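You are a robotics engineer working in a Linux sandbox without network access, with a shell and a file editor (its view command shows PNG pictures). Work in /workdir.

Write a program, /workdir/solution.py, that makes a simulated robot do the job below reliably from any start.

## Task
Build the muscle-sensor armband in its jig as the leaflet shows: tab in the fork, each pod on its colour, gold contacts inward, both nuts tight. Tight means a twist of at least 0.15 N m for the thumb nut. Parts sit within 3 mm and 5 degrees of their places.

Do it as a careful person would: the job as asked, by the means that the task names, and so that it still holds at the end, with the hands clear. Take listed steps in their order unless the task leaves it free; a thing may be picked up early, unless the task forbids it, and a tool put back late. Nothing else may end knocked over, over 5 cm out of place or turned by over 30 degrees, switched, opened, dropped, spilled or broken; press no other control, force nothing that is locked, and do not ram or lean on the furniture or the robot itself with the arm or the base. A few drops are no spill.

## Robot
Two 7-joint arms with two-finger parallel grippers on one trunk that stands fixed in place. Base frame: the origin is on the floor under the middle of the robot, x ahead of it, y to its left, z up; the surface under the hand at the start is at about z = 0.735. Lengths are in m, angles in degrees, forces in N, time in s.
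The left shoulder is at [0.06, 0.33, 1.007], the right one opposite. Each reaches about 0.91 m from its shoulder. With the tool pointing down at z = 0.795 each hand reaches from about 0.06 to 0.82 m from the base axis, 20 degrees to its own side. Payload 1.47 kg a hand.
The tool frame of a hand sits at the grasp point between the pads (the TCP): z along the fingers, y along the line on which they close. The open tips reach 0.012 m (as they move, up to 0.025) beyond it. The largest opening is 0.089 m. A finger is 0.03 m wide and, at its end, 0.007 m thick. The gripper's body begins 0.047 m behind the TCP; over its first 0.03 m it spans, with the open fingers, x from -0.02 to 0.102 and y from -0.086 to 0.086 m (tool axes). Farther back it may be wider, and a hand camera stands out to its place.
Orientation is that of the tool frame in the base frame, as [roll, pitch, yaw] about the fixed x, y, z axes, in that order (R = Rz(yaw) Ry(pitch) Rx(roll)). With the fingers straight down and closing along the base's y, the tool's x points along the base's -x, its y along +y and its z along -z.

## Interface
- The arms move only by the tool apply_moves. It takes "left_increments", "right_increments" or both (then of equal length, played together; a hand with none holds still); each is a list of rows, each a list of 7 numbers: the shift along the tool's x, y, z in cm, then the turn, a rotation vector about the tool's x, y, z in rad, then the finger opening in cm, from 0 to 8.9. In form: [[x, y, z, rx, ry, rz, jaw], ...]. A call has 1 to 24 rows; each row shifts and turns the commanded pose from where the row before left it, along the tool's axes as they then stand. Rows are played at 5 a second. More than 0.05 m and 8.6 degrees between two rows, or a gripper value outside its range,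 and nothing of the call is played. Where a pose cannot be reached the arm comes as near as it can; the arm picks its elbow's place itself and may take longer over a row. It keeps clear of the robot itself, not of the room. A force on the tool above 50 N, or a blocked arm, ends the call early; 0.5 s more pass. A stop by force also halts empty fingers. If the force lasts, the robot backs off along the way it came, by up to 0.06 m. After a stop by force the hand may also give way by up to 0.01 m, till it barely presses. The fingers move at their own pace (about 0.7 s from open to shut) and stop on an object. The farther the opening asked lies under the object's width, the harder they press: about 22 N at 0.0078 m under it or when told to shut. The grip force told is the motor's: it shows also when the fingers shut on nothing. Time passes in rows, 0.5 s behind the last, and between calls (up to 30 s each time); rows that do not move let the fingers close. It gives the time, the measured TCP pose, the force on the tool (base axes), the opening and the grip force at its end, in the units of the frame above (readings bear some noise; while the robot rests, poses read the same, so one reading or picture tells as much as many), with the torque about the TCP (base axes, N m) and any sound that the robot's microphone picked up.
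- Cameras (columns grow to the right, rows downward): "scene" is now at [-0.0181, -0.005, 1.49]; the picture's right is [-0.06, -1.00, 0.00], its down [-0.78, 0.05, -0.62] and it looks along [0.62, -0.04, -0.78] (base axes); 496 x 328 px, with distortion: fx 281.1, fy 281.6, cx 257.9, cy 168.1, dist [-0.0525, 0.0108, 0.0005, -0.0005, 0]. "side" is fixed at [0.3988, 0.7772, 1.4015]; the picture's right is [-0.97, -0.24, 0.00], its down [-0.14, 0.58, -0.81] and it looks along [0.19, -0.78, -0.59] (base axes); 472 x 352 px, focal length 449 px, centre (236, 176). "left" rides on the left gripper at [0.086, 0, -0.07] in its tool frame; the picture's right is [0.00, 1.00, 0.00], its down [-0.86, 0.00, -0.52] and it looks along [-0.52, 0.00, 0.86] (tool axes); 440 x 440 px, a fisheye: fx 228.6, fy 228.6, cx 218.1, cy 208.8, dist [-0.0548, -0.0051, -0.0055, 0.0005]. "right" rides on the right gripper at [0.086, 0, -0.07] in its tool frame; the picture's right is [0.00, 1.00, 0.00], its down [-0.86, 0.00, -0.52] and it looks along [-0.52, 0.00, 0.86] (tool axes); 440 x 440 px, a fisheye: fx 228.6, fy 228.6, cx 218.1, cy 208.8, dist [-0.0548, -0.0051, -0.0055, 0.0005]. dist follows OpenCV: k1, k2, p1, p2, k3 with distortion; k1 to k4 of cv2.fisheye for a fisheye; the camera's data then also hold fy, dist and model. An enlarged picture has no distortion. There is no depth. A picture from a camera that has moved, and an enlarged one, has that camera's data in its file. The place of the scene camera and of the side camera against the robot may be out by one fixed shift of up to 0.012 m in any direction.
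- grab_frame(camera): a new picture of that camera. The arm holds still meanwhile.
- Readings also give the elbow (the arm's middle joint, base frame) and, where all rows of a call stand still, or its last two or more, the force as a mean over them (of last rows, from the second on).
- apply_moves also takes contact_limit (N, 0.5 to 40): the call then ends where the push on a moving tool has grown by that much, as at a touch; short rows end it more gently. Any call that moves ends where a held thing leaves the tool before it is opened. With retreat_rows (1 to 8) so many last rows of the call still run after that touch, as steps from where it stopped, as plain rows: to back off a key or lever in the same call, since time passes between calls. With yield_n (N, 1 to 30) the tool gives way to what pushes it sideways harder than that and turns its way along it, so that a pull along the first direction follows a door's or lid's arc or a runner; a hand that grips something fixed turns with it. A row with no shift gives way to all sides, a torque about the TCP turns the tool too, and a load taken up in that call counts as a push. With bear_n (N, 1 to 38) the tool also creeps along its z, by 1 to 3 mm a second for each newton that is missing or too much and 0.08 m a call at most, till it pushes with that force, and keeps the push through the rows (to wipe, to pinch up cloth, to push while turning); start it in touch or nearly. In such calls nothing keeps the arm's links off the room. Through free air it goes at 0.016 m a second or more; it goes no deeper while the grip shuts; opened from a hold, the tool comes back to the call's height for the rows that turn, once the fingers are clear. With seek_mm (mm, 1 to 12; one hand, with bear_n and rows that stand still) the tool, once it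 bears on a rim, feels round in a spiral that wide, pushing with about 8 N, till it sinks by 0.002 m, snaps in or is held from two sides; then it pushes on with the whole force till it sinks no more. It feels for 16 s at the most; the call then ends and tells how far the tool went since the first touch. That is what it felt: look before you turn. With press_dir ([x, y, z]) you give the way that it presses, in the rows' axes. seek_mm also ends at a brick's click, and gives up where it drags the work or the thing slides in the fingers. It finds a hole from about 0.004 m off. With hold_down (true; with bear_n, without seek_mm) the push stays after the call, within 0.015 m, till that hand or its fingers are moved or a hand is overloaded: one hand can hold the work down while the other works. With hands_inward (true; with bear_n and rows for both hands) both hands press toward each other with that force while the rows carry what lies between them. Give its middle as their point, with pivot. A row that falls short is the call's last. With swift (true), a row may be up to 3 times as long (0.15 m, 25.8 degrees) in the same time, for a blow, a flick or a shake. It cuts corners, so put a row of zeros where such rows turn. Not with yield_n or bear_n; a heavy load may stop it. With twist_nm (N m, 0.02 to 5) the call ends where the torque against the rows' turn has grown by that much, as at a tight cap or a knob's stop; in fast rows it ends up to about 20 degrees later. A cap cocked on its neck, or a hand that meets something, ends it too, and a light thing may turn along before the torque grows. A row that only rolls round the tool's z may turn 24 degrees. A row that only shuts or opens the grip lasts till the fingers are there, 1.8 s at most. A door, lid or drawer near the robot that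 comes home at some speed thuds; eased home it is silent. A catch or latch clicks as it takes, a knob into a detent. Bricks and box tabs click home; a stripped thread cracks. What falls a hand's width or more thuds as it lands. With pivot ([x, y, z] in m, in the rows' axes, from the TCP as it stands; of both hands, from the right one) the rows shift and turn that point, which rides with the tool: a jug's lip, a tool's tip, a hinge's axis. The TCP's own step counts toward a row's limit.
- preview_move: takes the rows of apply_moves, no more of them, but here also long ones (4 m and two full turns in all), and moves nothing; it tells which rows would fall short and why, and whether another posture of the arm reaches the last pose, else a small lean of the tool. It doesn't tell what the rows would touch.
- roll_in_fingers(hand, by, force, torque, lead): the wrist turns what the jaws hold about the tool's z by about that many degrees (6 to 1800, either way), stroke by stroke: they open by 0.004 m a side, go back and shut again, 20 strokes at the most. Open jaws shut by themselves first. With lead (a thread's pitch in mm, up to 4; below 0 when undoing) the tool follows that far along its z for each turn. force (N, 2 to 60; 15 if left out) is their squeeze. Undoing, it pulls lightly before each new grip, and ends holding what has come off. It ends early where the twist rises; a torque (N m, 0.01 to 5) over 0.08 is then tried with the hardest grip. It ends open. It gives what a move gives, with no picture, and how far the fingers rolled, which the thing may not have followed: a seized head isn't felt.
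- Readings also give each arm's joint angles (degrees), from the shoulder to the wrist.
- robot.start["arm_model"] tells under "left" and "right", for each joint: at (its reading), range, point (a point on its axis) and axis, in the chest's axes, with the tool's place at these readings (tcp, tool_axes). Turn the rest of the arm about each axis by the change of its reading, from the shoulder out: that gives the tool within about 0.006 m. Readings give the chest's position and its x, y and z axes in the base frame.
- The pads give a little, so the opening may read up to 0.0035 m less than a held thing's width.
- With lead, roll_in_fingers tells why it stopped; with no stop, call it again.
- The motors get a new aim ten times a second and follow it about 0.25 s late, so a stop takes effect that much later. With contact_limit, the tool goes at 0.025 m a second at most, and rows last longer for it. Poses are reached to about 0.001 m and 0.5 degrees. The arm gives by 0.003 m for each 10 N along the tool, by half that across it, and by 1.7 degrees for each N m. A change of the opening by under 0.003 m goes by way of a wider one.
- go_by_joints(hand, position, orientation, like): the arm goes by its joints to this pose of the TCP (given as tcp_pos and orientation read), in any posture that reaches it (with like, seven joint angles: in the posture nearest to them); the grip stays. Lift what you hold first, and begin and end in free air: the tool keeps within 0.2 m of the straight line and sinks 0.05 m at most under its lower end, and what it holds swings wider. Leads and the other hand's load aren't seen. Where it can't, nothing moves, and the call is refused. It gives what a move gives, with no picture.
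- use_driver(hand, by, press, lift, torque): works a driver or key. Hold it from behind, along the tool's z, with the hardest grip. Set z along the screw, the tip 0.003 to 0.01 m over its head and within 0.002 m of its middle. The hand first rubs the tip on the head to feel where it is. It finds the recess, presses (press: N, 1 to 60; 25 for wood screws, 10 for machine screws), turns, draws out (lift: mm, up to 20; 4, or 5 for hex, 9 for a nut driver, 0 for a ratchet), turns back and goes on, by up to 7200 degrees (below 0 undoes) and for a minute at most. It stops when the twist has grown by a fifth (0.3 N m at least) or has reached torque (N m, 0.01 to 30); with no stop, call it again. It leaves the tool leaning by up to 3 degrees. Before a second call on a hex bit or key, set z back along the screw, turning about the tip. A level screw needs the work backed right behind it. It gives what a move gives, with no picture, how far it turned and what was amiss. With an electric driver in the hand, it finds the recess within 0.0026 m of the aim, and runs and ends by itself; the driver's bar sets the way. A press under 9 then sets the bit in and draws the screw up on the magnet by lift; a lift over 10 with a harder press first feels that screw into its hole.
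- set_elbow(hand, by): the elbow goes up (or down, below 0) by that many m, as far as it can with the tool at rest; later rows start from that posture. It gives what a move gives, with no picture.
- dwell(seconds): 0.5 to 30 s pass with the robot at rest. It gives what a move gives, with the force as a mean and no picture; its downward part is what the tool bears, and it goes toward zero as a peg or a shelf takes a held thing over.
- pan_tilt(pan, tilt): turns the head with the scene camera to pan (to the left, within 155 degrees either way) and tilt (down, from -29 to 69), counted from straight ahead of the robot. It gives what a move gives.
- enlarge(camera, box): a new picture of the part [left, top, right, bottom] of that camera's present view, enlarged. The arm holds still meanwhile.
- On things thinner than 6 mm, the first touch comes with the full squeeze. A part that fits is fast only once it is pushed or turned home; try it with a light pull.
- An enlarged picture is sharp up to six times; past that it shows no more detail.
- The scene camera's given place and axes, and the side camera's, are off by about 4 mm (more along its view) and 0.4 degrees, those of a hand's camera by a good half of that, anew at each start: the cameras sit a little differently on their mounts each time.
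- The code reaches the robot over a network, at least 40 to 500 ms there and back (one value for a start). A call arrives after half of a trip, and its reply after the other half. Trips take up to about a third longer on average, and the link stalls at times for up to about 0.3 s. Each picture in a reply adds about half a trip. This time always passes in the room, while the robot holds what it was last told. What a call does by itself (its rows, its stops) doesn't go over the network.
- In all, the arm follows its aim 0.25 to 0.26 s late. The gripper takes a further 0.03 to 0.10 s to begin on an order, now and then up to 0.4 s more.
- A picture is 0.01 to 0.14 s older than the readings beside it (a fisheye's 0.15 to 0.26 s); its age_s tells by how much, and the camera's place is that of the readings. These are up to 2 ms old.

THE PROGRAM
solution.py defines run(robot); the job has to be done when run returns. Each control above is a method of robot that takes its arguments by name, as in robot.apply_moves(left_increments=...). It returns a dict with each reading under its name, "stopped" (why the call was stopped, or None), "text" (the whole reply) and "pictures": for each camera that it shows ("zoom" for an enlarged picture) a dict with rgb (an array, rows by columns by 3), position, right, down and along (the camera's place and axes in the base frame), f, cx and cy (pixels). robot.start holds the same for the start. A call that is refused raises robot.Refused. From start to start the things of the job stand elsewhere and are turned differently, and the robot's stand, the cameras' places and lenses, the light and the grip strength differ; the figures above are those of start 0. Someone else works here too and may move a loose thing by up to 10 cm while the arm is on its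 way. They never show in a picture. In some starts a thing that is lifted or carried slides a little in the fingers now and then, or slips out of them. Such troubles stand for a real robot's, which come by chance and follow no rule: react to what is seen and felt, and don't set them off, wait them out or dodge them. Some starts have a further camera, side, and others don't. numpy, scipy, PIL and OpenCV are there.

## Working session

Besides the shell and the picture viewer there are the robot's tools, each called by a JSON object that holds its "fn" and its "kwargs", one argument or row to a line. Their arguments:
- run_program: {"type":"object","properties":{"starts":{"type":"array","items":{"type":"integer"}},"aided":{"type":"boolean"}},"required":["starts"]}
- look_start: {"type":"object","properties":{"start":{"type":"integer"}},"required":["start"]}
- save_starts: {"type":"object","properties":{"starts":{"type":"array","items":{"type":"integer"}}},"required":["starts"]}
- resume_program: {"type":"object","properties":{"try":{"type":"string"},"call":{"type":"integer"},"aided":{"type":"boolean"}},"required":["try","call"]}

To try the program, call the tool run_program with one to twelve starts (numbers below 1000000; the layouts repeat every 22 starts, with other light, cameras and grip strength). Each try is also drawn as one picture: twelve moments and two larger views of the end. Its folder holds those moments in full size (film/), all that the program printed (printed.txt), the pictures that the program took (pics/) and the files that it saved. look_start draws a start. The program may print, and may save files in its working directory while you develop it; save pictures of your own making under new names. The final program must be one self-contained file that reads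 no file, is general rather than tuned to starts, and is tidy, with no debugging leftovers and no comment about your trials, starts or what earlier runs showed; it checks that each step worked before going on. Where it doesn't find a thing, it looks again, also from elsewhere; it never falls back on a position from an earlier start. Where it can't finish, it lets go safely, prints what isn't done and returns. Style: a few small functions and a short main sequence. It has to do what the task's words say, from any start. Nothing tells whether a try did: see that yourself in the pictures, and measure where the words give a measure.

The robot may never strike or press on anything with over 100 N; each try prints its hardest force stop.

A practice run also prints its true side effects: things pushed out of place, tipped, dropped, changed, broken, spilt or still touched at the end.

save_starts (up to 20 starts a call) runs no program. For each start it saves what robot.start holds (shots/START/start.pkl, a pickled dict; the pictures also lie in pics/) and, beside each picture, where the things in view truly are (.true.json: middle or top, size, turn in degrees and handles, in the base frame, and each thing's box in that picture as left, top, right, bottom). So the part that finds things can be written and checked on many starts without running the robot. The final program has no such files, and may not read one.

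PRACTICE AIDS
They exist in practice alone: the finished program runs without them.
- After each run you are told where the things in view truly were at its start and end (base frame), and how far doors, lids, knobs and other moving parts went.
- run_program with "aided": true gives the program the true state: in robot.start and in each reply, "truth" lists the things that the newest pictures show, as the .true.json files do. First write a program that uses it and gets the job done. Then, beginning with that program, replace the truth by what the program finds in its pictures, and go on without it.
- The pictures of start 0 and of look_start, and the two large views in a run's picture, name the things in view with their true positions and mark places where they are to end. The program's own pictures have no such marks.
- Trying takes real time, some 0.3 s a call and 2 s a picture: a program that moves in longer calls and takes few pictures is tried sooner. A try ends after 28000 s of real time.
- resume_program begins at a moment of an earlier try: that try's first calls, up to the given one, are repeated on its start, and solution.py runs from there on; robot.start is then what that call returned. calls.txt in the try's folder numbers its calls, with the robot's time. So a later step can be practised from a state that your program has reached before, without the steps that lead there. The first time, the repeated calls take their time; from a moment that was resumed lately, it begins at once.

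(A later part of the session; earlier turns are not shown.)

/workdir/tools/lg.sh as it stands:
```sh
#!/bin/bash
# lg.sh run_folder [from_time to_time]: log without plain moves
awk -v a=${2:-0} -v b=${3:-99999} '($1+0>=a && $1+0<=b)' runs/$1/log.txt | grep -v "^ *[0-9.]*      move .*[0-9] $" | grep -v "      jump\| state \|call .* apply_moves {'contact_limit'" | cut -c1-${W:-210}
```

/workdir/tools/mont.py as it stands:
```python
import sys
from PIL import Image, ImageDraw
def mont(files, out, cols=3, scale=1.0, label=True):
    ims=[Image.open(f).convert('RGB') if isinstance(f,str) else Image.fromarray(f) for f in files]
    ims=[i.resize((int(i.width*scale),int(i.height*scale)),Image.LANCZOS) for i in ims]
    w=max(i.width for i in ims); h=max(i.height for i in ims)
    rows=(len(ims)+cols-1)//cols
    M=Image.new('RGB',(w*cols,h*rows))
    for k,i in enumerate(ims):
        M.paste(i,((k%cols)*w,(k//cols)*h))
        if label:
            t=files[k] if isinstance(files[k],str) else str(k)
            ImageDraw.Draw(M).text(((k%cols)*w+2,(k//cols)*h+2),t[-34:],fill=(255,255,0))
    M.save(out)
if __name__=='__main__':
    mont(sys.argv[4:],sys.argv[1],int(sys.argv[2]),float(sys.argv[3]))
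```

```bash
cd /workdir && cat src/b_vision.py
```

```text
# ---------------------------------------------------------------- seeing

def sample(image, uv):
    uv = uv.astype('f4')
    return cv2.remap(image, uv[..., 0], uv[..., 1], cv2.INTER_LINEAR, borderMode=cv2.BORDER_REPLICATE)


def tints(rgb):
    rgb = rgb.astype('f4') + 10
    return np.log(np.stack([rgb[..., 0] / rgb[..., 1], rgb[..., 2] / rgb[..., 1], rgb.mean(-1)], -1))


def table_tint(camera, rgb):
    """The table's tint in a picture, and how much brightness may count: little if it shows no table."""
    tint = tints(rgb[::4, ::4]).reshape(-1, 3)
    table = tint[np.abs(tint[:, :2] - TABLE_TINT).max(1) < 0.15]
    if len(table) > len(tint) / 10:
        camera.cast = np.median(table[:, :2], 0)
        return np.float32([*camera.cast, np.median(table[:, 2]), 2.5])
    return np.float32([*camera.cast, np.median(tint[:, 2]) - 0.2, 0.8])


def likeness(rgb, table):
    """How well each pixel fits each of the COLOURS: 1 for the one that it fits best."""
    weights = np.float32([6, 6, table[3]])
    known, tint = np.float32(list(COLOURS.values())) * weights, (tints(rgb) - table[:3]) * weights
    cost = np.minimum(*((known[:, k] ** 2).sum(1) - 2 * tint @ known[:, k].T for k in (0, 1)))
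    return np.exp((cost.min(-1, keepdims=True) - cost) / 2)


class View:
    """A picture without distortion; its camera's mount corrects the pose that the robot told."""

    def __init__(self, camera, told, f, centre, rgb, hands=(), table=None):
        self.camera, self.told, self.f, self.centre, self.rgb = camera, told, f, np.array(centre), rgb
        self.hands, self.tone = hands, np.sqrt(rgb.astype('f4') + 8)
        self.table = table_tint(camera, rgb) if table is None else table

    @property
    def pose(self):
        return self.told @ self.camera.mount

    def project(self, points):
        d = carry(inv(self.pose), points)
        return self.centre + self.f * d[..., :2] / np.maximum(d[..., 2:], 1e-3)

    def scale(self, point):
        """Pixels to the metre at this point."""
        return self.f / carry(inv(self.pose), point)[2]

    def holds(self, uv, border=2):
        return ((uv > border) & (uv < np.array(self.rgb.shape[1::-1]) - 1 - border)).all(-1)

    def crop(self, point, radius, scale):
        k, half = min(1, scale / self.scale(point)), int(radius * min(scale, self.scale(point))) + 4
        shift = half - k * self.project(point)
        size = int(2 * half / k) + 9
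        corner = np.round(self.project(point)) - size // 2
        rgb = cv2.getRectSubPix(self.rgb, (size | 1, size | 1), tuple(corner + size // 2))
        rgb = cv2.GaussianBlur(rgb, (0, 0), 0.45 / k) if k < 0.8 else rgb
        rgb = cv2.warpAffine(rgb, np.c_[k * np.eye(2), shift + k * corner], (2 * half + 1, 2 * half + 1))
        return View(self.camera, self.told, k * self.f, k * self.centre + shift, rgb, self.hands, self.table)

    def colours(self, uv):
        return likeness(sample(self.rgb, uv), self.table)

    def outline(self, shape, T, blockers=()):
        """What should show of a shape: edge points with their pixel places, normals and lengths
        (mm); spots with their pixel places, colours and weights; and the share that is in sight."""
        eye, scale, blockers = self.pose[:3, 3], self.scale(T[:3, 3]), [*blockers, *self.hands]
        E, S = shape.seen(carry(inv(T), eye), scale)
        P, Q = carry(T, E[:, :3]), carry(T, S[:, :3])
        uv, st = self.project(P), self.project(Q)
        along = self.project(P + E[:, 3:6] @ T[:3, :3].T) - uv
        length = np.linalg.norm(along, axis=1) * 1000 / scale
        area = shape.pitch ** 2 * (unit(eye - Q) * (S[:, 3:6] @ T[:3, :3].T)).sum(1)
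        i, k = self.holds(uv) & ~hidden(P, eye, blockers), self.holds(st) & ~hidden(Q, eye, blockers)
        edges = E[i, :3], uv[i], unit(along[i])[:, ::-1] * [1, -1], length[i]
        return edges, (st[k], S[k, 6].astype(int), area[k]), i.mean() if i.any() else 0

    def nearest_edges(self, uv, normal, reach):
        """How far along each normal the picture has an edge, and how clear it is (0 to 1)."""
        blur, k = max(0.7, reach / 5), np.arange(-reach - 2, reach + 3)
        line, side = uv[:, None] + k[:, None] * normal[:, None], normal[:, None, ::-1] * [1, -1]
        tone = cv2.GaussianBlur(self.tone, (0, 0), blur)
        profile = sum(sample(tone, line + a * side) for a in (-blur, 0, blur)) / 3
        g = np.linalg.norm(profile[:, 2:] - profile[:, :-2], axis=2) * max(blur, 1.2)
        a, b, c, k = g[:, :-2], g[:, 1:-1], g[:, 2:], k[2:-2]
        peak = np.where((b >= a) & (b > c), b, 0)
        best = np.arange(len(uv)), (np.sqrt(peak) * np.exp(-(k / reach) ** 2)).argmax(1)
        fine = np.clip(0.5 * (a - c)[best] / np.minimum((a - 2 * b + c)[best], -1e-6), -1, 1)
        return k[best[1]] + fine, np.clip(peak[best] / 0.5, 0, 1)


def slide(view, shape, guesses, radius):
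    """Slides each guessed pose over the picture to where edges and colours agree best. Yields how
    well they agree, and the ray from the camera to the shape's middle."""
    middle = carry(guesses[0], shape.middle)
    view = view.crop(middle, 1.5 * shape.radius + radius, np.clip(34 / shape.radius, 700, 2000))
    tone, n = cv2.GaussianBlur(view.tone, (0, 0), 0.7), int(radius * view.scale(middle)) + 1
    gv, gu = np.gradient(tone, axis=(0, 1))
    maps = [np.linalg.norm(gu * np.cos(a) + gv * np.sin(a), axis=2) for a in np.arange(8, dtype='f4') * np.pi / 8]
    maps = [np.clip((maps[k] - 0.8 * maps[k - 4]) / 0.35, 0, 1) for k in range(8)]
    maps = [(e + cv2.dilate(e, np.ones((3, 3)))) / 2 for e in maps] + [*likeness(view.rgb, view.table).transpose(2, 0, 1)]
    maps = [np.pad(layer - 0.4, n) for layer in maps]
    windows = sliding_window_view(np.float32(maps), (2 * n + 1, 2 * n + 1), (1, 2))
    for T in guesses:
        (_, uv, normal, length), (st, colour, area), _ = view.outline(shape, T)
        way = np.round(np.arctan2(normal[:, 1], normal[:, 0]) * 8 / np.pi).astype(int) % 8
        u, v = np.round(np.r_[uv, st]).astype(int).T
        merit = np.tensordot(np.float32(np.r_[length, area]), windows[np.r_[way, 8 + colour], v, u], 1)
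        pixel = view.project(carry(T, shape.middle)) + np.unravel_index(merit.argmax(), merit.shape)[::-1] - n
        yield merit.max(), unit(view.pose[:3, :3] @ np.r_[pixel - view.centre, view.f])


def meeting_point(eyes, rays, near):
    """Where rays meet; one ray alone meets the level of the given point."""
    across = [np.eye(3) - np.outer(ray, ray) for ray in rays] + [np.outer(Z, Z) / 500]
    return np.linalg.solve(sum(across), sum(A @ p for A, p in zip(across, [*eyes, near])))


def slack(mm, degrees, R=np.eye(3)):
    """How far a pose may be off along and about each of three axes."""
    return block_diag(R * mm / 1000, R * np.radians(degrees))


ON_FLOOR, UNEVEN, ANYHOW = slack([20, 20, 0.1], [0.01, 0.01, 10]), slack([10, 10, 3], [2, 2, 10]), slack(10, 10)
CERTAIN, SURE, FAIR, POOR = 0.8, 0.72, 0.5, 0.3


def fit(views, shape, T, play, blockers=(), mount_play=np.zeros((6, 6)), reaches=(2.5, 1.5, 0.8, 0.5)):
    """Brings the shape's edges onto those of the pictures, sought within ever smaller reaches (mm).
    The camera's mount may be given some play too."""
    play, moved, camera = block_diag(play, mount_play), np.zeros(12), views[0].camera
    for reach in reaches:
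        middle, rows = carry(T, shape.middle), []
        for view in views:
            points, uv, normal, length = view.outline(shape, T, blockers)[0]
            if len(uv):
                scale, eye, P = view.scale(middle), view.pose, carry(T, points)
                pixels = max(2, round(reach * scale / 1000))
                off, clear = view.nearest_edges(uv, normal, pixels)
                d = carry(inv(eye), P)
                g = view.f * np.c_[normal, -(normal * d[:, :2]).sum(1) / d[:, 2]] / d[:, 2:]
                w = g @ eye[:3, :3].T
                rows.append(np.c_[w, np.cross(P - middle, w), -g, -np.cross(d, g), off,
                                  clear * length / 2, np.full(len(uv), pixels / 3)])
        if not rows:
            break
        rows, step = np.concatenate(rows), np.zeros(12)
        J, (off, weight, width) = rows[:, :12] @ play, rows[:, 12:].T
        for _ in range(6):
            w = weight / (1 + ((J @ step - off) / width) ** 2) ** 2
            step = np.linalg.solve(J.T @ (J * w[:, None]) + np.eye(12), J.T @ (w * off) - moved)
        moved, step = moved + step, play @ step
        T = pose(step[:3]) @ turned(T, turn(step[3:6]), middle)
        camera.mount = camera.mount @ pose(step[6:9], turn(step[9:]))
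    return T


def judge(view, shape, T, blockers=()):
    """How well a pose explains the picture: a merit to compare poses by, and a grade from 0 to 1."""
    (_, uv, normal, length), (st, colour, area), share = view.outline(shape, T, blockers)
    if share < 0.1 or not len(st):
        return 0, 0
    width = max(1.2, view.scale(T[:3, 3]) * 0.0004)
    off, clear = view.nearest_edges(uv, normal, round(2 * width))
    edge = clear * np.exp(-(off / width) ** 2)
    tint = view.colours(st[None])[0, np.arange(len(st)), colour]
    own = area * (colour == list(COLOURS).index(shape.colour)) + 1e-9
    grade = np.average(edge, weights=length) * np.average(tint, weights=own) ** 0.5 * min(1, share / 0.45)
    return length @ (edge - 0.5) + area @ (tint - 0.4), grade


Match = namedtuple('Match', 'pose merit grade')


def best_match(views, shape, starts, play, blockers=()):
    """The best of the fits from these poses."""
    fits = (fit(views, shape, T, play, blockers) for T in starts)
    return max((Match(T, *np.mean([judge(view, shape, T, blockers) for view in views], 0)) for T in fits),
               key=lambda match: match.merit)


def locate(views, shape, guesses, radius, play, blockers=(), tries=4, also=()):
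    """The best match within a radius of the guesses, or right at one of the further poses."""
    slid, starts = zip(guesses, *(slide(view, shape, guesses, radius) for view in views)), list(also)
    spread = play[:3, :3] @ play[:3, :3].T
    follow = spread @ inv(spread + 5e-7 * np.eye(3))
    for T, *hits in sorted(slid, key=lambda row: -sum(merit for merit, _ in row[1:]))[:tries]:
        middle = carry(T, shape.middle)
        met = meeting_point([view.pose[:3, 3] for view in views], [ray for _, ray in hits], middle)
        starts.append(pose(follow @ np.clip(met - middle, -3 * radius, 3 * radius)) @ T)
    return best_match(views, shape, starts, play, blockers)


def align(views, shape, T, play, blockers):
    """Fits a shape's pose and the mount of the camera to its views from several sides."""
    camera, shift, step = views[0].camera, play[:3, :3], np.zeros(6)
    guesses = [raised(T, height) for height in (-0.007, 0, 0.007)]
    seen = [locate([view], shape, guesses, 0.025, slack([20, 20, 10], [0.2, 0.2, 1]), blockers).pose for view in views]
    off = np.concatenate([(P - T)[:3, 3] for P in seen]) * 1000
    J = np.concatenate([np.c_[1000 * shift, -3 * view.pose[:3, :3]] for view in views])
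    for width in (50, 10, 5, 2, 2):
        weight = 1 / (1 + ((J @ step - off) / width) ** 2)
        step = np.linalg.solve(J.T @ (J * weight[:, None]) + np.eye(6), J.T @ (weight * off))
    camera.mount = camera.mount @ pose(0.003 * step[3:])
    return fit(views, shape, pose(shift @ step[:3]) @ T, play, blockers, slack(2, 0.1), (3, 2, 2, 1.5, 1, 0.8, 0.5, 0.5))


def way_round(views, shape, match, flips, play, blockers, lead=2):
    """The match fitted once more, or one of its flips if that has a clear lead in merit."""
    match = max(match, best_match(views, shape, [match.pose], play, blockers), key=lambda m: m.merit)
    other = best_match(views, shape, [match.pose @ flip for flip in flips], play, blockers) if flips else match
    return other if other.merit > match.merit + lead and other.grade > match.grade else match


def tipped(shape, T):
    """The poses that tip a shape a little to all sides."""
    return [turned(T, turn(0.005 / shape.radius * np.array(tip)), carry(T, shape.middle))
            for tip in itertools.product((0, -1, 1, -2, 2), (0, -1, 1, -2, 2), (0, -1, 1))]


def tumbled(shape, T):
    """Poses of all orientations about a shape's middle."""
    return [pose(carry(T, shape.middle) - R @ shape.middle, R) for R in Rotation.random(500, random_state=0).as_matrix()]


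def recognise(views, shape, expected, guesses, blockers):
    """The match for a shape that should be in an expected pose, but may lie otherwise or lean on something."""
    match, good = locate(views, shape, guesses, 0.02, UNEVEN, blockers, also=expected), 0.66 if shape.flips else FAIR
    for vary, anew in ((tipped, True), (tumbled if shape.flips else tipped, False), (tipped, False), (None, False)):
        match = way_round(views, shape, match, shape.flips, UNEVEN, blockers)
        if match.grade > good or vary is None:
            return match
        guesses = vary(shape, expected[0] if anew else match.pose)
        match = locate(views, shape, guesses, 0.025, ANYHOW, blockers, 6, [match.pose])


def stitch(camera, pictures, hands=()):
    """One view from enlarged pictures that a camera took from one place."""
    first = pictures[0]
    f, boxes = first['f'], []
    for p in pictures:
        boxes.append((np.array([[0, 0], p['rgb'].shape[1::-1]]) - [p['cx'], p['cy']]) * f / p['f'])
    low = np.min(boxes, (0, 1))
    size = np.round(np.max(boxes, (0, 1)) - low).astype(int)
    rgb, filled = np.zeros((*size[::-1], 3), 'f4'), np.zeros(size[::-1], bool)
    for p, box in zip(pictures, boxes):
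        M = np.c_[np.eye(2) * f / p['f'], box[0] - low]
        tile = cv2.warpAffine(np.float32(p['rgb']) + 1, M, size, borderMode=cv2.BORDER_REPLICATE)
        inside = cv2.warpAffine(np.ones(p['rgb'].shape[:2], 'u1'), M, size, flags=cv2.INTER_NEAREST) > 0
        gain = np.median(rgb[inside & filled] / tile[inside & filled]) if (inside & filled).any() else 1
        rgb[~filled] = gain * tile[~filled]
        filled |= inside
    return View(camera, picture_pose(first), f, -low, rgb - 1, hands)


def picture_pose(picture):
    axes = np.array([picture['right'], picture['down'], picture['along']]).T
    return pose(picture['position'], Rotation.from_matrix(axes).as_matrix())


def table_map(view, colour, height=0):
    """A grid over the table, and how much of the colour the view shows at each of its points."""
    grid = np.stack(np.meshgrid(np.arange(0.25, 1, 0.004), np.arange(-0.55, 0.7, 0.004), TABLE + height), -1)[:, :, 0]
    uv = view.project(grid)
    return grid, view.colours(uv)[..., list(COLOURS).index(colour)] * view.holds(uv)


def likely_places(view, shape):
    """The places where the shape's colour gathers in a patch or band of its size, best first."""
    grid, colour = table_map(view, shape.colour, shape.spots[:, 2].mean())
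    own = shape.spots[shape.spots[:, 6] == list(COLOURS).index(shape.colour)]
    low, high = np.percentile(np.linalg.norm(own[:, :2], axis=1), (0, 90)) / 0.004
    r = np.hypot(*np.mgrid[-32:33, -32:33])
    inside, outside = (r > low - 2) & (r < high), (r > high + 2) & (r < high + 6) | (r < low - 4)
    heat = cv2.filter2D(colour, -1, inside / inside.sum() - 0.8 * outside / outside.sum())
    for _ in range(40):
        if heat.max() < 0.22:
            return
        place = grid.reshape(-1, 3)[heat.argmax()]
        heat[np.abs(grid - place).max(2) < max(0.022, shape.radius / 2)] = 0
        yield place


def resting(shape, place, floor, rests, yaws):
    """The poses in which a shape may rest with its middle over a place."""
    poses = []
    for rest, yaw in itertools.product(rests, yaws):
        R = about(Z, yaw) @ rest
        poses.append(pose([*(place - R @ shape.middle)[:2], floor - (shape.cloud @ R[2]).min()], R))
    return poses
```

```bash
cd /workdir && W=260 tools/lg.sh 025_start10 700 945; awk '($1+0>=795 && $1+0<=815)' runs/025_start10/log.txt | cut -c1-600
```

```text
 703.1 survey o044 real 21 total 1493 cpu 291 rss 429
 703.1   plan black pod ('right', '(0.0 -0.8 50.0|yaw -0.0 tilt 0.0)', 0.0168, '(440.2 -57.9 784.8|yaw -0.1 tilt 0.4)') real 6.2
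 703.1 TRANSFER black pod seat (439.9 -57.2 734.8|yaw -0.1 tilt 0.4)
 719.4   inspect black pod True o045 g0.80 m89 (438.4 -56.9 734.6|yaw -0.2 tilt 0.2) d[-1.4  0.3 -0.2] r[-0.  -0.3 -0.1]  real 18
 719.4   plan black pod ('right', '(0.0 -0.8 50.0|yaw -0.0 tilt 0.0)', 0.0168, '(438.5 -57.6 784.6|yaw -0.2 tilt 0.2)') real 1.9
 741.2   measure black pod o046 g0.81 m95 (624.9 58.3 821.0|yaw 143.8 tilt 0.5) in tool d[-0.3  0.   1.2] r[0.5 0.3 0. ] 
 751.3      move 343 right 2 {'step': 0.001, 'contact_limit': 4} (625.4 57.9 800.0|yaw 144.3 tilt 0.6) d[ 0.5 -1.   6.9] r[-0.2  0.1  0.2] F [-1.3, -1.1, 0.3] gap 17.0 21.1 ey -0.18 q3 3 q7 -109 STOP
 751.3   lower: sunk 8.1 left 4.9 d[ 0.5 -1.   4.9] r[-0.2  0.1  0.2]
 753.6   pushed: left -0.7
 763.3   inspect black pod True o047 g0.82 m94 (625.5 57.8 743.7|yaw 144.5 tilt 0.2) d[ 0.8 -0.3  0.4] r[ 0.1 -0.1  0.5]  real 20
 763.3 RESULT black pod done (625.5 57.8 743.7|yaw 144.5 tilt 0.2)
 774.4 survey o048 real 27 total 1639 cpu 312 rss 429
 774.4   plan white pod ('left', '(13.2 -0.8 58.3|yaw -0.0 tilt 15.0)', 0.0168, '(819.7 410.1 793.2|yaw -115.7 tilt 17.6)') real 5.5
 774.4 TRANSFER white pod seat (828.8 421.8 735.5|yaw -116.7 tilt 0.2)
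 791.6   inspect white pod True o049 g0.77 m91 (828.5 421.9 734.6|yaw -116.8 tilt 0.5) d[-0.2  0.1 -0.9] r[-0.4  0.5 -0.1]  real 23
 791.6   plan white pod ('left', '(13.2 -0.8 58.3|yaw -0.0 tilt 15.0)', 0.0168, '(820.0 410.7 792.5|yaw -115.9 tilt 17.0)') real 2.9
 808.1    REFUSED go_by_joints was refused: it found no way there; nothing moved {'hand': 'left', 'position': [0.6022153998390931, 0.09733083177142128, 0.9041837498394668], 'orientation': [-179.972069874054, 14.909014058750692, 107.9793536530108], 'like': [19.
 811.2    call 373 apply_moves {} stopped: stopped in row 9 (left hand): the held thing left the tool; the commanded pose is now the measured one | left joints allow a turn about the tool's z of: [120.0, -250.0] / stopped in row 9 (left hand): the held thing l
 811.2      move 373 left 35 {'step': 0.02} (800.7 321.5 891.3|yaw -69.7 tilt 12.3) d[198.5 224.2 -12.9] r[  24.1  -12.4 -177.5] F [0.7, -1.0, 0.7] gap 0.0 17.3 ey 0.32 q3 -0 q7 -65 STOP
 811.2 TROUBLE the left arm was stopped on its way
 811.2 CLEAR the left arm was stopped on its way
 817.3 survey o050 real 168 total 1877 cpu 406 rss 429
 817.3   found white pod 0.49 (806.8 278.7 748.0|yaw 47.3 tilt 90.0)
 817.3 SEEK white pod 0.49252030797948865 (806.8 278.7 748.0|yaw 47.3 tilt 90.0) [array([0.8, 0.3, 0.9])]
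 858.4   inspect white pod False o051 g0.35 m71 g0.35 m71 g0.33 m65 g0.34 m70 (776.9 255.5 759.8|yaw -178.4 tilt 73.4) d[-29.9 -23.3  11.7] r[-28.   82.9 -27.2]  real 84
 902.0    flipped white 0.71 85 -> 0.82 100
 902.0   inspect white pod True o052 g0.71 m85 g0.82 m100 (757.6 314.2 751.2|yaw 26.5 tilt 86.8) d[-51.  -21.6   3.1] r[  69.8 -162.5    0.3]  real 26
 902.0   sought 1.00 (757.6 314.2 751.2|yaw 26.5 tilt 86.8)
 902.0   plan white pod None real 1.9
 916.0   inspect white pod True o053 g0.80 m99 (758.0 314.3 750.6|yaw 30.9 tilt 87.1) d[ 0.3  0.1 -0.6] r[-0.1 -0.3 -0. ]  real 24
 916.0 CLEAR no grip on the white pod is free
 926.0 survey o054 real 16 total 2115 cpu 453 rss 429
 926.0   plan white pod None real 2.0
 941.9   inspect white pod True o055 g0.81 m98 (757.8 314.0 751.0|yaw 29.5 tilt 87.0) d[-0.2 -0.3  0.4] r[0.  0.1 0. ]  real 24
 941.9 CLEAR no grip on the white pod is free
 799.8      jump 368 left (807.4 394.5 859.4|yaw -115.9 tilt 17.0) d[-0.3  0.   0.6] r[ 0.1 -0.1 -0. ] elbow [0.3373, 0.3393, 1.1131] True
 800.9      move 369 left 1 {'step': 0.01} (810.9 400.4 841.7|yaw -115.9 tilt 17.2) d[-0.1  1.3  1.4] r[ 0.2 -0.1 -0. ] F [-1.0, 0.1, 0.2] gap 27.9 0.1 ey 0.34 q3 2 q7 -112 
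 804.9      move 370 left 1 {'step': 0.004, 'contact_limit': 5} (820.0 410.4 791.8|yaw -115.9 tilt 17.2) d[ 0.  -0.3 -0.7] r[ 0.2 -0.1 -0. ] F [0.1, -0.4, -0.3] gap 27.9 0.2 ey 0.35 q3 2 q7 -112 
 806.0      move 371 left 1 {} (820.1 410.3 791.8|yaw -115.9 tilt 17.2) d[ 0.1 -0.4 -0.7] r[ 0.2 -0.1 -0. ] F [0.9, 0.0, -0.7] gap 16.7 20.8 ey 0.35 q3 2 q7 -112 
 808.1      move 372 left 2 {'step': 0.015} (816.8 408.2 883.6|yaw -115.9 tilt 17.1) d[ 0.8 -2.  -0.8] r[ 0.1 -0.   0. ] F [-0.3, 0.3, -1.5] gap 16.7 21.3 ey 0.34 q3 2 q7 -115 
 808.1    REFUSED go_by_joints was refused: it found no way there; nothing moved {'hand': 'left', 'position': [0.6022153998390931, 0.09733083177142128, 0.9041837498394668], 'orientation': [-179.972069874054, 14.909014058750692, 107.9793536530108], 'like': [19.76379086045326, 20.094472989815635, 0.0, 104.43065180056527, 16.10293750990953, 47.346701046094296, 117.60725293078936]}
 811.2    call 373 apply_moves {} stopped: stopped in row 9 (left hand): the held thing left the tool; the commanded pose is now the measured one | left joints allow a turn about the tool's z of: [120.0, -250.0] / stopped in row 9 (left hand): the held thing left the tool; the commanded pose is now the measured one
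 811.2      move 373 left 35 {'step': 0.02} (800.7 321.5 891.3|yaw -69.7 tilt 12.3) d[198.5 224.2 -12.9] r[  24.1  -12.4 -177.5] F [0.7, -1.0, 0.7] gap 0.0 17.3 ey 0.32 q3 -0 q7 -65 STOP
 811.2      jump 373 left (602.2 97.3 904.2|yaw 108.0 tilt 14.9) d[198.5 224.2 -12.9] r[  24.1  -12.4 -177.5] elbow [0.33, 0.3156, 1.1333] False
 811.2 TROUBLE the left arm was stopped on its way
 811.2 CLEAR the left arm was stopped on its way
 812.5      move 374 left 1 {} (800.9 322.5 890.9|yaw -69.7 tilt 12.3) d[ 0.2  1.  -0.4] r[0. 0. 0.] F [-0.3, 0.4, 0.1] gap 4.1 0.1 ey 0.32 q3 -0 q7 -65 
 814.3      move 375 left 2 {'step': 0.015} (787.8 315.1 958.6|yaw -69.7 tilt 12.3) d[-0.1  1.3 -1.1] r[0. 0. 0.] F [0.5, 0.4, 0.3] gap 4.1 0.0 ey 0.31 q3 0 q7 -65 
```

View /workdir/runs/025_start10/film.png

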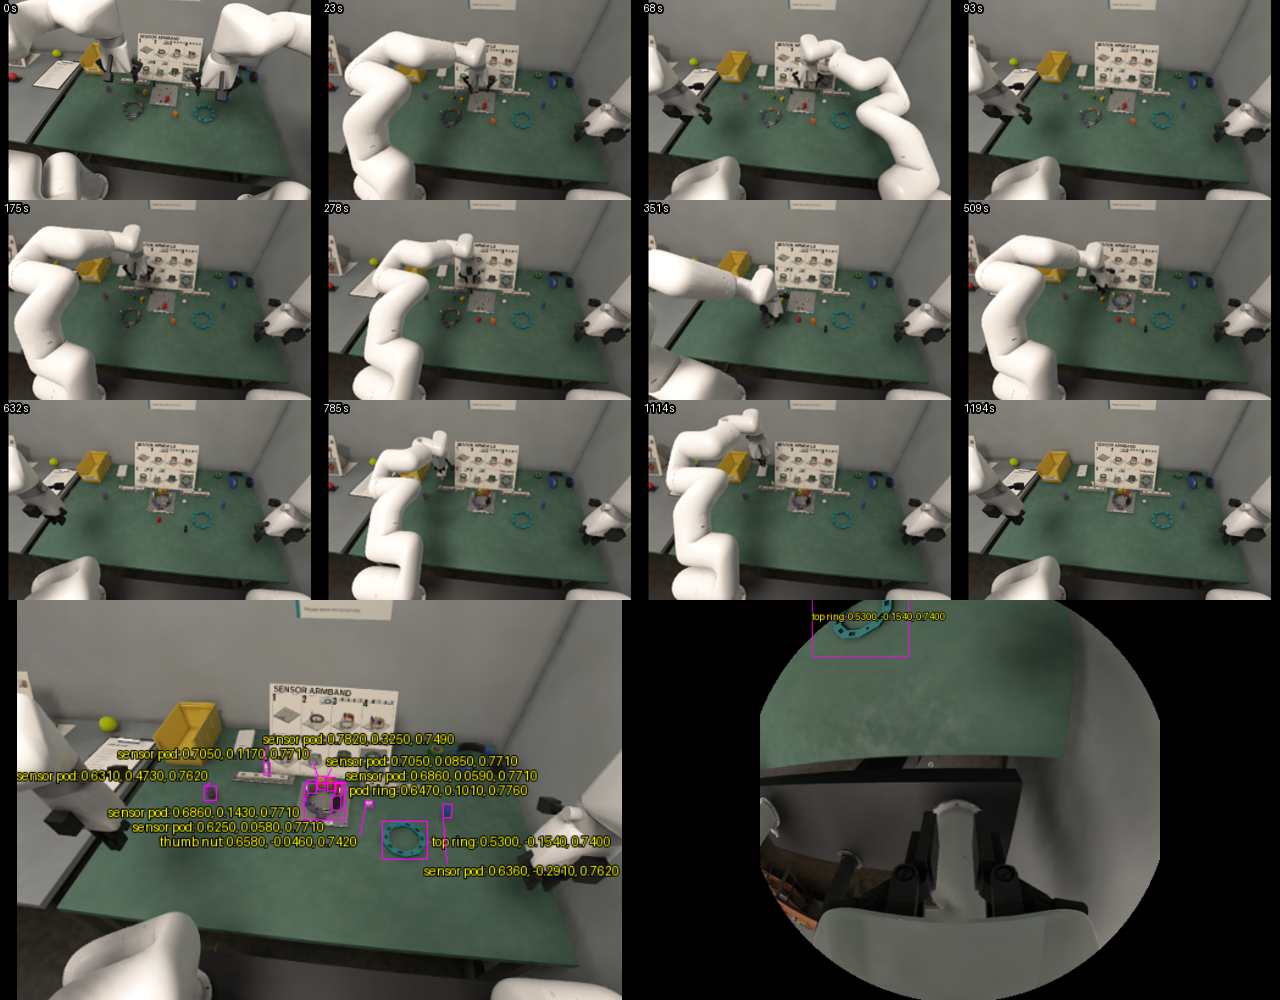

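```bash
cd /workdir && W=230 tools/lg.sh 025_start11 100 740 | grep -v "lower\|pushed\|move .*STOP" ; python3 tools/mont.py v/a.jpg 1 1 runs/025_start10/o053*.jpg $(ls runs/025_start11/o*inspect_redpod.jpg | tail -1)
```

```text
 131.2   inspect green pod True o012 g0.84 m99 (655.3 487.7 735.9|yaw -10.4 tilt 0.4) d[-0.6  0.2  0.6] r[-0.1 -0.4 -1.5]  real 18
 131.2   sought 1.00 (655.3 487.7 735.9|yaw -10.4 tilt 0.4)
 131.2 SEEK red pod 0.7216064557636943 (874.2 441.7 748.3|yaw 115.7 tilt 90.0) []
 148.3   inspect red pod True o013 g0.83 m126 (819.8 448.8 749.0|yaw -143.8 tilt 89.8) d[-54.3   7.1   0.7] r[ -24.8 -178.1    0.3]  real 22
 148.3   sought 1.00 (819.8 448.8 749.0|yaw -143.8 tilt 89.8)
 148.3 SEEK black pod 0.6932401885065452 (452.5 -83.1 735.3|yaw 155.0 tilt 0.0) []
 165.8   inspect black pod True o014 g0.81 m89 (450.1 -80.9 734.8|yaw 156.9 tilt 0.0) d[-2.5  2.1 -0.5] r[ 0. -0.  2.]  real 18
 165.8   sought 1.00 (450.1 -80.9 734.8|yaw 156.9 tilt 0.0)
 165.8 SEEK white pod 0.7986267625129218 (866.0 505.4 744.3|yaw 64.1 tilt 90.0) []
 184.1   inspect white pod True o015 g0.86 m127 (865.6 504.9 744.5|yaw 64.2 tilt 89.5) d[-0.3 -0.4  0.2] r[-0.2 -0.4  0.1]  real 16
 184.1   sought 1.00 (865.6 504.9 744.5|yaw 64.2 tilt 89.5)
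 184.1 SEEK purple pod 0.7941742203478831 (684.5 394.0 735.3|yaw 108.9 tilt 0.0) []
 201.7   inspect purple pod True o016 g0.86 m112 (684.4 394.1 735.1|yaw 108.1 tilt 0.2) d[-0.1  0.  -0.2] r[-0.  -0.2 -0.9]  real 19
 201.7   sought 1.00 (684.4 394.1 735.1|yaw 108.1 tilt 0.2)
 201.7 SEEK blue pod 0.6737026375850307 (695.2 105.1 735.3|yaw -31.0 tilt 0.0) []
 213.8   inspect blue pod True o017 g0.77 m103 (694.7 105.8 735.0|yaw -33.0 tilt 0.2) d[-0.5  0.8 -0.3] r[-0.2  0.  -2. ]  real 18
 213.8   sought 1.00 (694.7 105.8 735.0|yaw -33.0 tilt 0.2)
 213.8   plan blue pod ('left', '(0.0 -0.8 50.0|yaw -90.0 tilt 0.0)', 0.026, '(694.3 105.3 785.0|yaw -123.0 tilt 0.2)') real 3.2
 213.8 TRANSFER blue pod aside (694.7 105.8 735.0|yaw -33.0 tilt 0.2)
 228.6   inspect blue pod True o018 g0.77 m125 (694.3 105.6 735.1|yaw -33.3 tilt 0.1) d[-0.4 -0.2  0.1] r[ 0.2  0.1 -0.3]  real 18
 228.6   plan blue pod ('left', '(0.0 -0.8 50.0|yaw -90.0 tilt 0.0)', 0.026, '(694.0 104.9 785.1|yaw -123.3 tilt 0.1)') real 1.7
 246.2   measure blue pod o019 g0.00 m4 (495.2 63.2 822.8|yaw -44.9 tilt 0.9) in tool d[-7.4  5.6 -0.1] r[-0.5 -0.7  0. ] 
 246.2 TROUBLE the blue pod is not in the fingers
 246.2 CLEAR the blue pod is not in the fingers
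 252.6 survey o020 real 78 total 833 cpu 196 rss 432
 252.6   found blue pod 0.69 (493.3 54.3 735.3|yaw -46.1 tilt 0.0)
 252.6 SEEK blue pod 0.6940096900030295 (493.3 54.3 735.3|yaw -46.1 tilt 0.0) [array([0.5, 0.1, 0.8])]
 292.6   inspect blue pod True o021 g0.76 m111 (492.1 55.6 735.4|yaw -44.6 tilt 0.2) d[-1.2  1.3  0.1] r[-0.  -0.2  1.5]  real 21
 292.6   sought 1.00 (492.1 55.6 735.4|yaw -44.6 tilt 0.2)
 292.6   plan orange pod ('left', '(0.0 -0.8 50.0|yaw 90.0 tilt 0.0)', 0.026, '(714.7 239.6 793.3|yaw -128.7 tilt 0.0)') real 1.3
 292.6 TRANSFER orange pod aside (714.2 238.9 743.3|yaw 141.3 tilt 0.0)
 309.7   inspect orange pod True o022 g0.85 m104 (713.9 239.6 743.1|yaw 141.5 tilt 0.2) d[-0.3  0.7 -0.2] r[ 0.1 -0.1  0.2]  real 14
 309.7   plan orange pod ('left', '(0.0 -0.8 50.0|yaw 90.0 tilt 0.0)', 0.026, '(714.3 240.1 793.1|yaw -128.5 tilt 0.2)') real 2.0
 327.1    call 143 go_by_joints {'hand': 'left', 'position': [0.48656568542494943, 0.19056568542494984, 0.872264383497573], 'orientation': [179.99999999999997, 0.0, -135.00000000000003], 'like': [18.076874618829837, 3.363073603827
 327.1 TROUBLE the left arm was stopped on its way
 327.1 CLEAR the left arm was stopped on its way
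 332.4 survey o023 real 30 total 953 cpu 220 rss 432
 332.4   found orange pod 0.89 (665.9 215.9 743.3|yaw 141.5 tilt 0.0)
 332.4   plan orange pod ('left', '(0.0 -0.8 50.0|yaw 180.0 tilt 0.0)', 0.0168, '(666.4 216.5 793.3|yaw -38.5 tilt 0.0)') real 1.1
 332.4 TRANSFER orange pod aside (665.9 215.9 743.3|yaw 141.5 tilt 0.0)
 352.5   inspect orange pod True o024 g0.84 m95 (665.0 216.5 742.9|yaw 139.9 tilt 0.1) d[-0.9  0.6 -0.4] r[-0.1  0.1 -1.6]  real 20
 352.5   plan orange pod ('left', '(0.0 -0.8 50.0|yaw 180.0 tilt 0.0)', 0.0168, '(665.6 217.2 792.9|yaw -40.1 tilt 0.1)') real 1.9
 370.3   measure orange pod o025 g0.83 m93 (487.0 189.7 821.5|yaw 135.3 tilt 1.5) in tool d[ 0.3 -0.5  0.6] r[-0.7  1.5 -0.4] 
 389.7   inspect orange pod True o026 g0.82 m94 (487.3 192.3 735.1|yaw 134.8 tilt 0.1) d[ 1.3  2.3 -0.2] r[-0.1 -0.  -0.2]  real 26
 389.7 RESULT orange pod not seated (487.3 192.3 735.1|yaw 134.8 tilt 0.1)
 397.1 survey o027 real 31 total 1084 cpu 242 rss 432
 397.1   plan pod ring ('left', '(42.9 31.2 27.5|yaw 126.0 tilt 0.0)', 0.0185, '(484.7 365.1 762.8|yaw -113.1 tilt 0.0)') real 2.9
 397.1 TRANSFER pod ring seat (533.4 344.3 735.3|yaw 120.9 tilt 0.0)
 415.6   inspect pod ring True o028 g0.69 m706 (533.0 344.8 734.9|yaw 120.9 tilt 0.2) d[-0.4  0.4 -0.3] r[ 0.1 -0.1 -0. ]  real 35
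 415.6   plan pod ring ('left', '(42.9 31.2 27.5|yaw 126.0 tilt 0.0)', 0.0185, '(484.2 365.5 762.4|yaw -113.1 tilt 0.2)') real 2.4
 441.8   measure pod ring o029 g0.74 m648 (705.5 201.6 820.9|yaw -89.6 tilt 0.2) in tool d[ 0.4 -0.6  1. ] r[-0.1  0.1 -0.5] 
 465.2   inspect pod ring True o030 g0.62 m569 (704.7 201.3 742.8|yaw -89.7 tilt 0.2) d[-0.5  0.7 -0.4] r[-0.   0.2  0.3]  real 36
 465.2 RESULT pod ring done (704.7 201.3 742.8|yaw -89.7 tilt 0.2)
 481.8 survey o031 real 25 total 1253 cpu 277 rss 432
 481.8   plan green pod ('left', '(0.0 -0.8 50.0|yaw -0.0 tilt 0.0)', 0.0168, '(654.8 487.0 785.9|yaw -10.4 tilt 0.4)') real 2.1
 481.8 TRANSFER green pod seat (655.3 487.7 735.9|yaw -10.4 tilt 0.4)
 499.6   inspect green pod True o032 g0.82 m88 (655.5 487.4 735.4|yaw -10.4 tilt 0.2) d[ 0.2 -0.4 -0.4] r[-0.1  0.5 -0. ]  real 14
 499.6   plan green pod ('left', '(0.0 -0.8 50.0|yaw -0.0 tilt 0.0)', 0.0168, '(655.5 486.7 785.4|yaw -10.4 tilt 0.2)') real 1.4
 519.2   measure green pod o033 g0.82 m84 (735.8 246.2 822.3|yaw -35.5 tilt 2.1) in tool d[-1.3 -1.1 -0.2] r[0.1 2.2 0. ] 
 538.5   inspect green pod True o034 g0.82 m94 (735.7 244.3 743.9|yaw -35.5 tilt 0.4) d[0.2 0.  0.5] r[-0.4 -0.1  0.2]  real 32
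 538.5 RESULT green pod done (735.7 244.3 743.9|yaw -35.5 tilt 0.4)
 548.0 survey o035 real 21 total 1368 cpu 302 rss 432
 548.0   plan yellow pod ('left', '(4.0 -0.8 50.0|yaw -0.0 tilt 0.0)', 0.0168, '(539.9 131.3 785.3|yaw 41.4 tilt 0.0)') real 12.7
 548.0 TRANSFER yellow pod seat (536.4 129.2 735.3|yaw 41.4 tilt 0.0)
 568.5   inspect yellow pod True o036 g0.81 m87 (535.5 130.0 735.2|yaw 41.0 tilt 0.1) d[-0.8  0.8 -0.1] r[-0.1 -0.1 -0.4]  real 17
 568.5   plan yellow pod ('left', '(4.0 -0.8 50.0|yaw -0.0 tilt 0.0)', 0.0168, '(539.0 132.1 785.2|yaw 41.0 tilt 0.1)') real 2.9
 590.5   measure yellow pod o037 g0.69 m69 (755.6 218.5 821.0|yaw -71.5 tilt 1.8) in tool d[-0.5 -0.1  1.2] r[-0.4  1.6 -0.3] 
 611.8   inspect yellow pod True o038 g0.77 m81 (755.5 217.9 743.8|yaw -71.3 tilt 0.7) d[0.5 0.  0.5] r[-0.6 -0.4  0.4]  real 28
 611.8 RESULT yellow pod done (755.5 217.9 743.8|yaw -71.3 tilt 0.7)
 620.4 survey o039 real 21 total 1499 cpu 328 rss 432
 620.4   plan orange pod ('left', '(4.0 -0.8 50.0|yaw 180.0 tilt 0.0)', 0.0168, '(485.1 195.7 785.1|yaw -45.2 tilt 0.1)') real 10.5
 620.4 TRANSFER orange pod seat (487.3 192.3 735.1|yaw 134.8 tilt 0.1)
 638.1   inspect orange pod True o040 g0.73 m85 (487.1 192.3 734.9|yaw 134.9 tilt 0.2) d[-0.2  0.  -0.1] r[-0.1  0.   0.1]  real 22
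 638.1   plan orange pod ('left', '(4.0 -0.8 50.0|yaw 180.0 tilt 0.0)', 0.0168, '(484.9 195.9 784.9|yaw -45.1 tilt 0.2)') real 10.1
 661.3   measure orange pod o041 g0.88 m104 (755.8 185.6 822.4|yaw -107.3 tilt 1.1) in tool d[ 0.6  0.6 -0.1] r[-1.1  0.7 -0.2] 
 680.1   inspect orange pod True o042 g0.82 m77 (755.5 185.5 743.9|yaw -107.9 tilt 0.5) d[0.4 0.3 0.5] r[ 0.5 -0.4 -0.2]  real 16
 680.1 RESULT orange pod done (755.5 185.5 743.9|yaw -107.9 tilt 0.5)
 690.2 survey o043 real 26 total 1647 cpu 353 rss 432
 690.2   plan red pod None real 1.4
 690.2   plan white pod None real 1.4
 705.4   inspect red pod True o044 g0.82 m126 (820.3 449.3 748.0|yaw -87.2 tilt 89.9) d[ 0.5  0.5 -1. ] r[-0.5 -0.2 -0.2]  real 22
 705.4 CLEAR no grip on the red pod is free
 715.5 survey o045 real 13 total 1703 cpu 365 rss 432
 715.5   plan red pod None real 1.8
 715.5   plan white pod None real 1.1
 734.8   inspect red pod True o046 g0.83 m128 (820.5 449.1 748.1|yaw -95.4 tilt 90.0) d[ 0.2 -0.1  0.1] r[0.2 0.1 0. ]  real 24
 734.8 CLEAR no grip on the red pod is free
```

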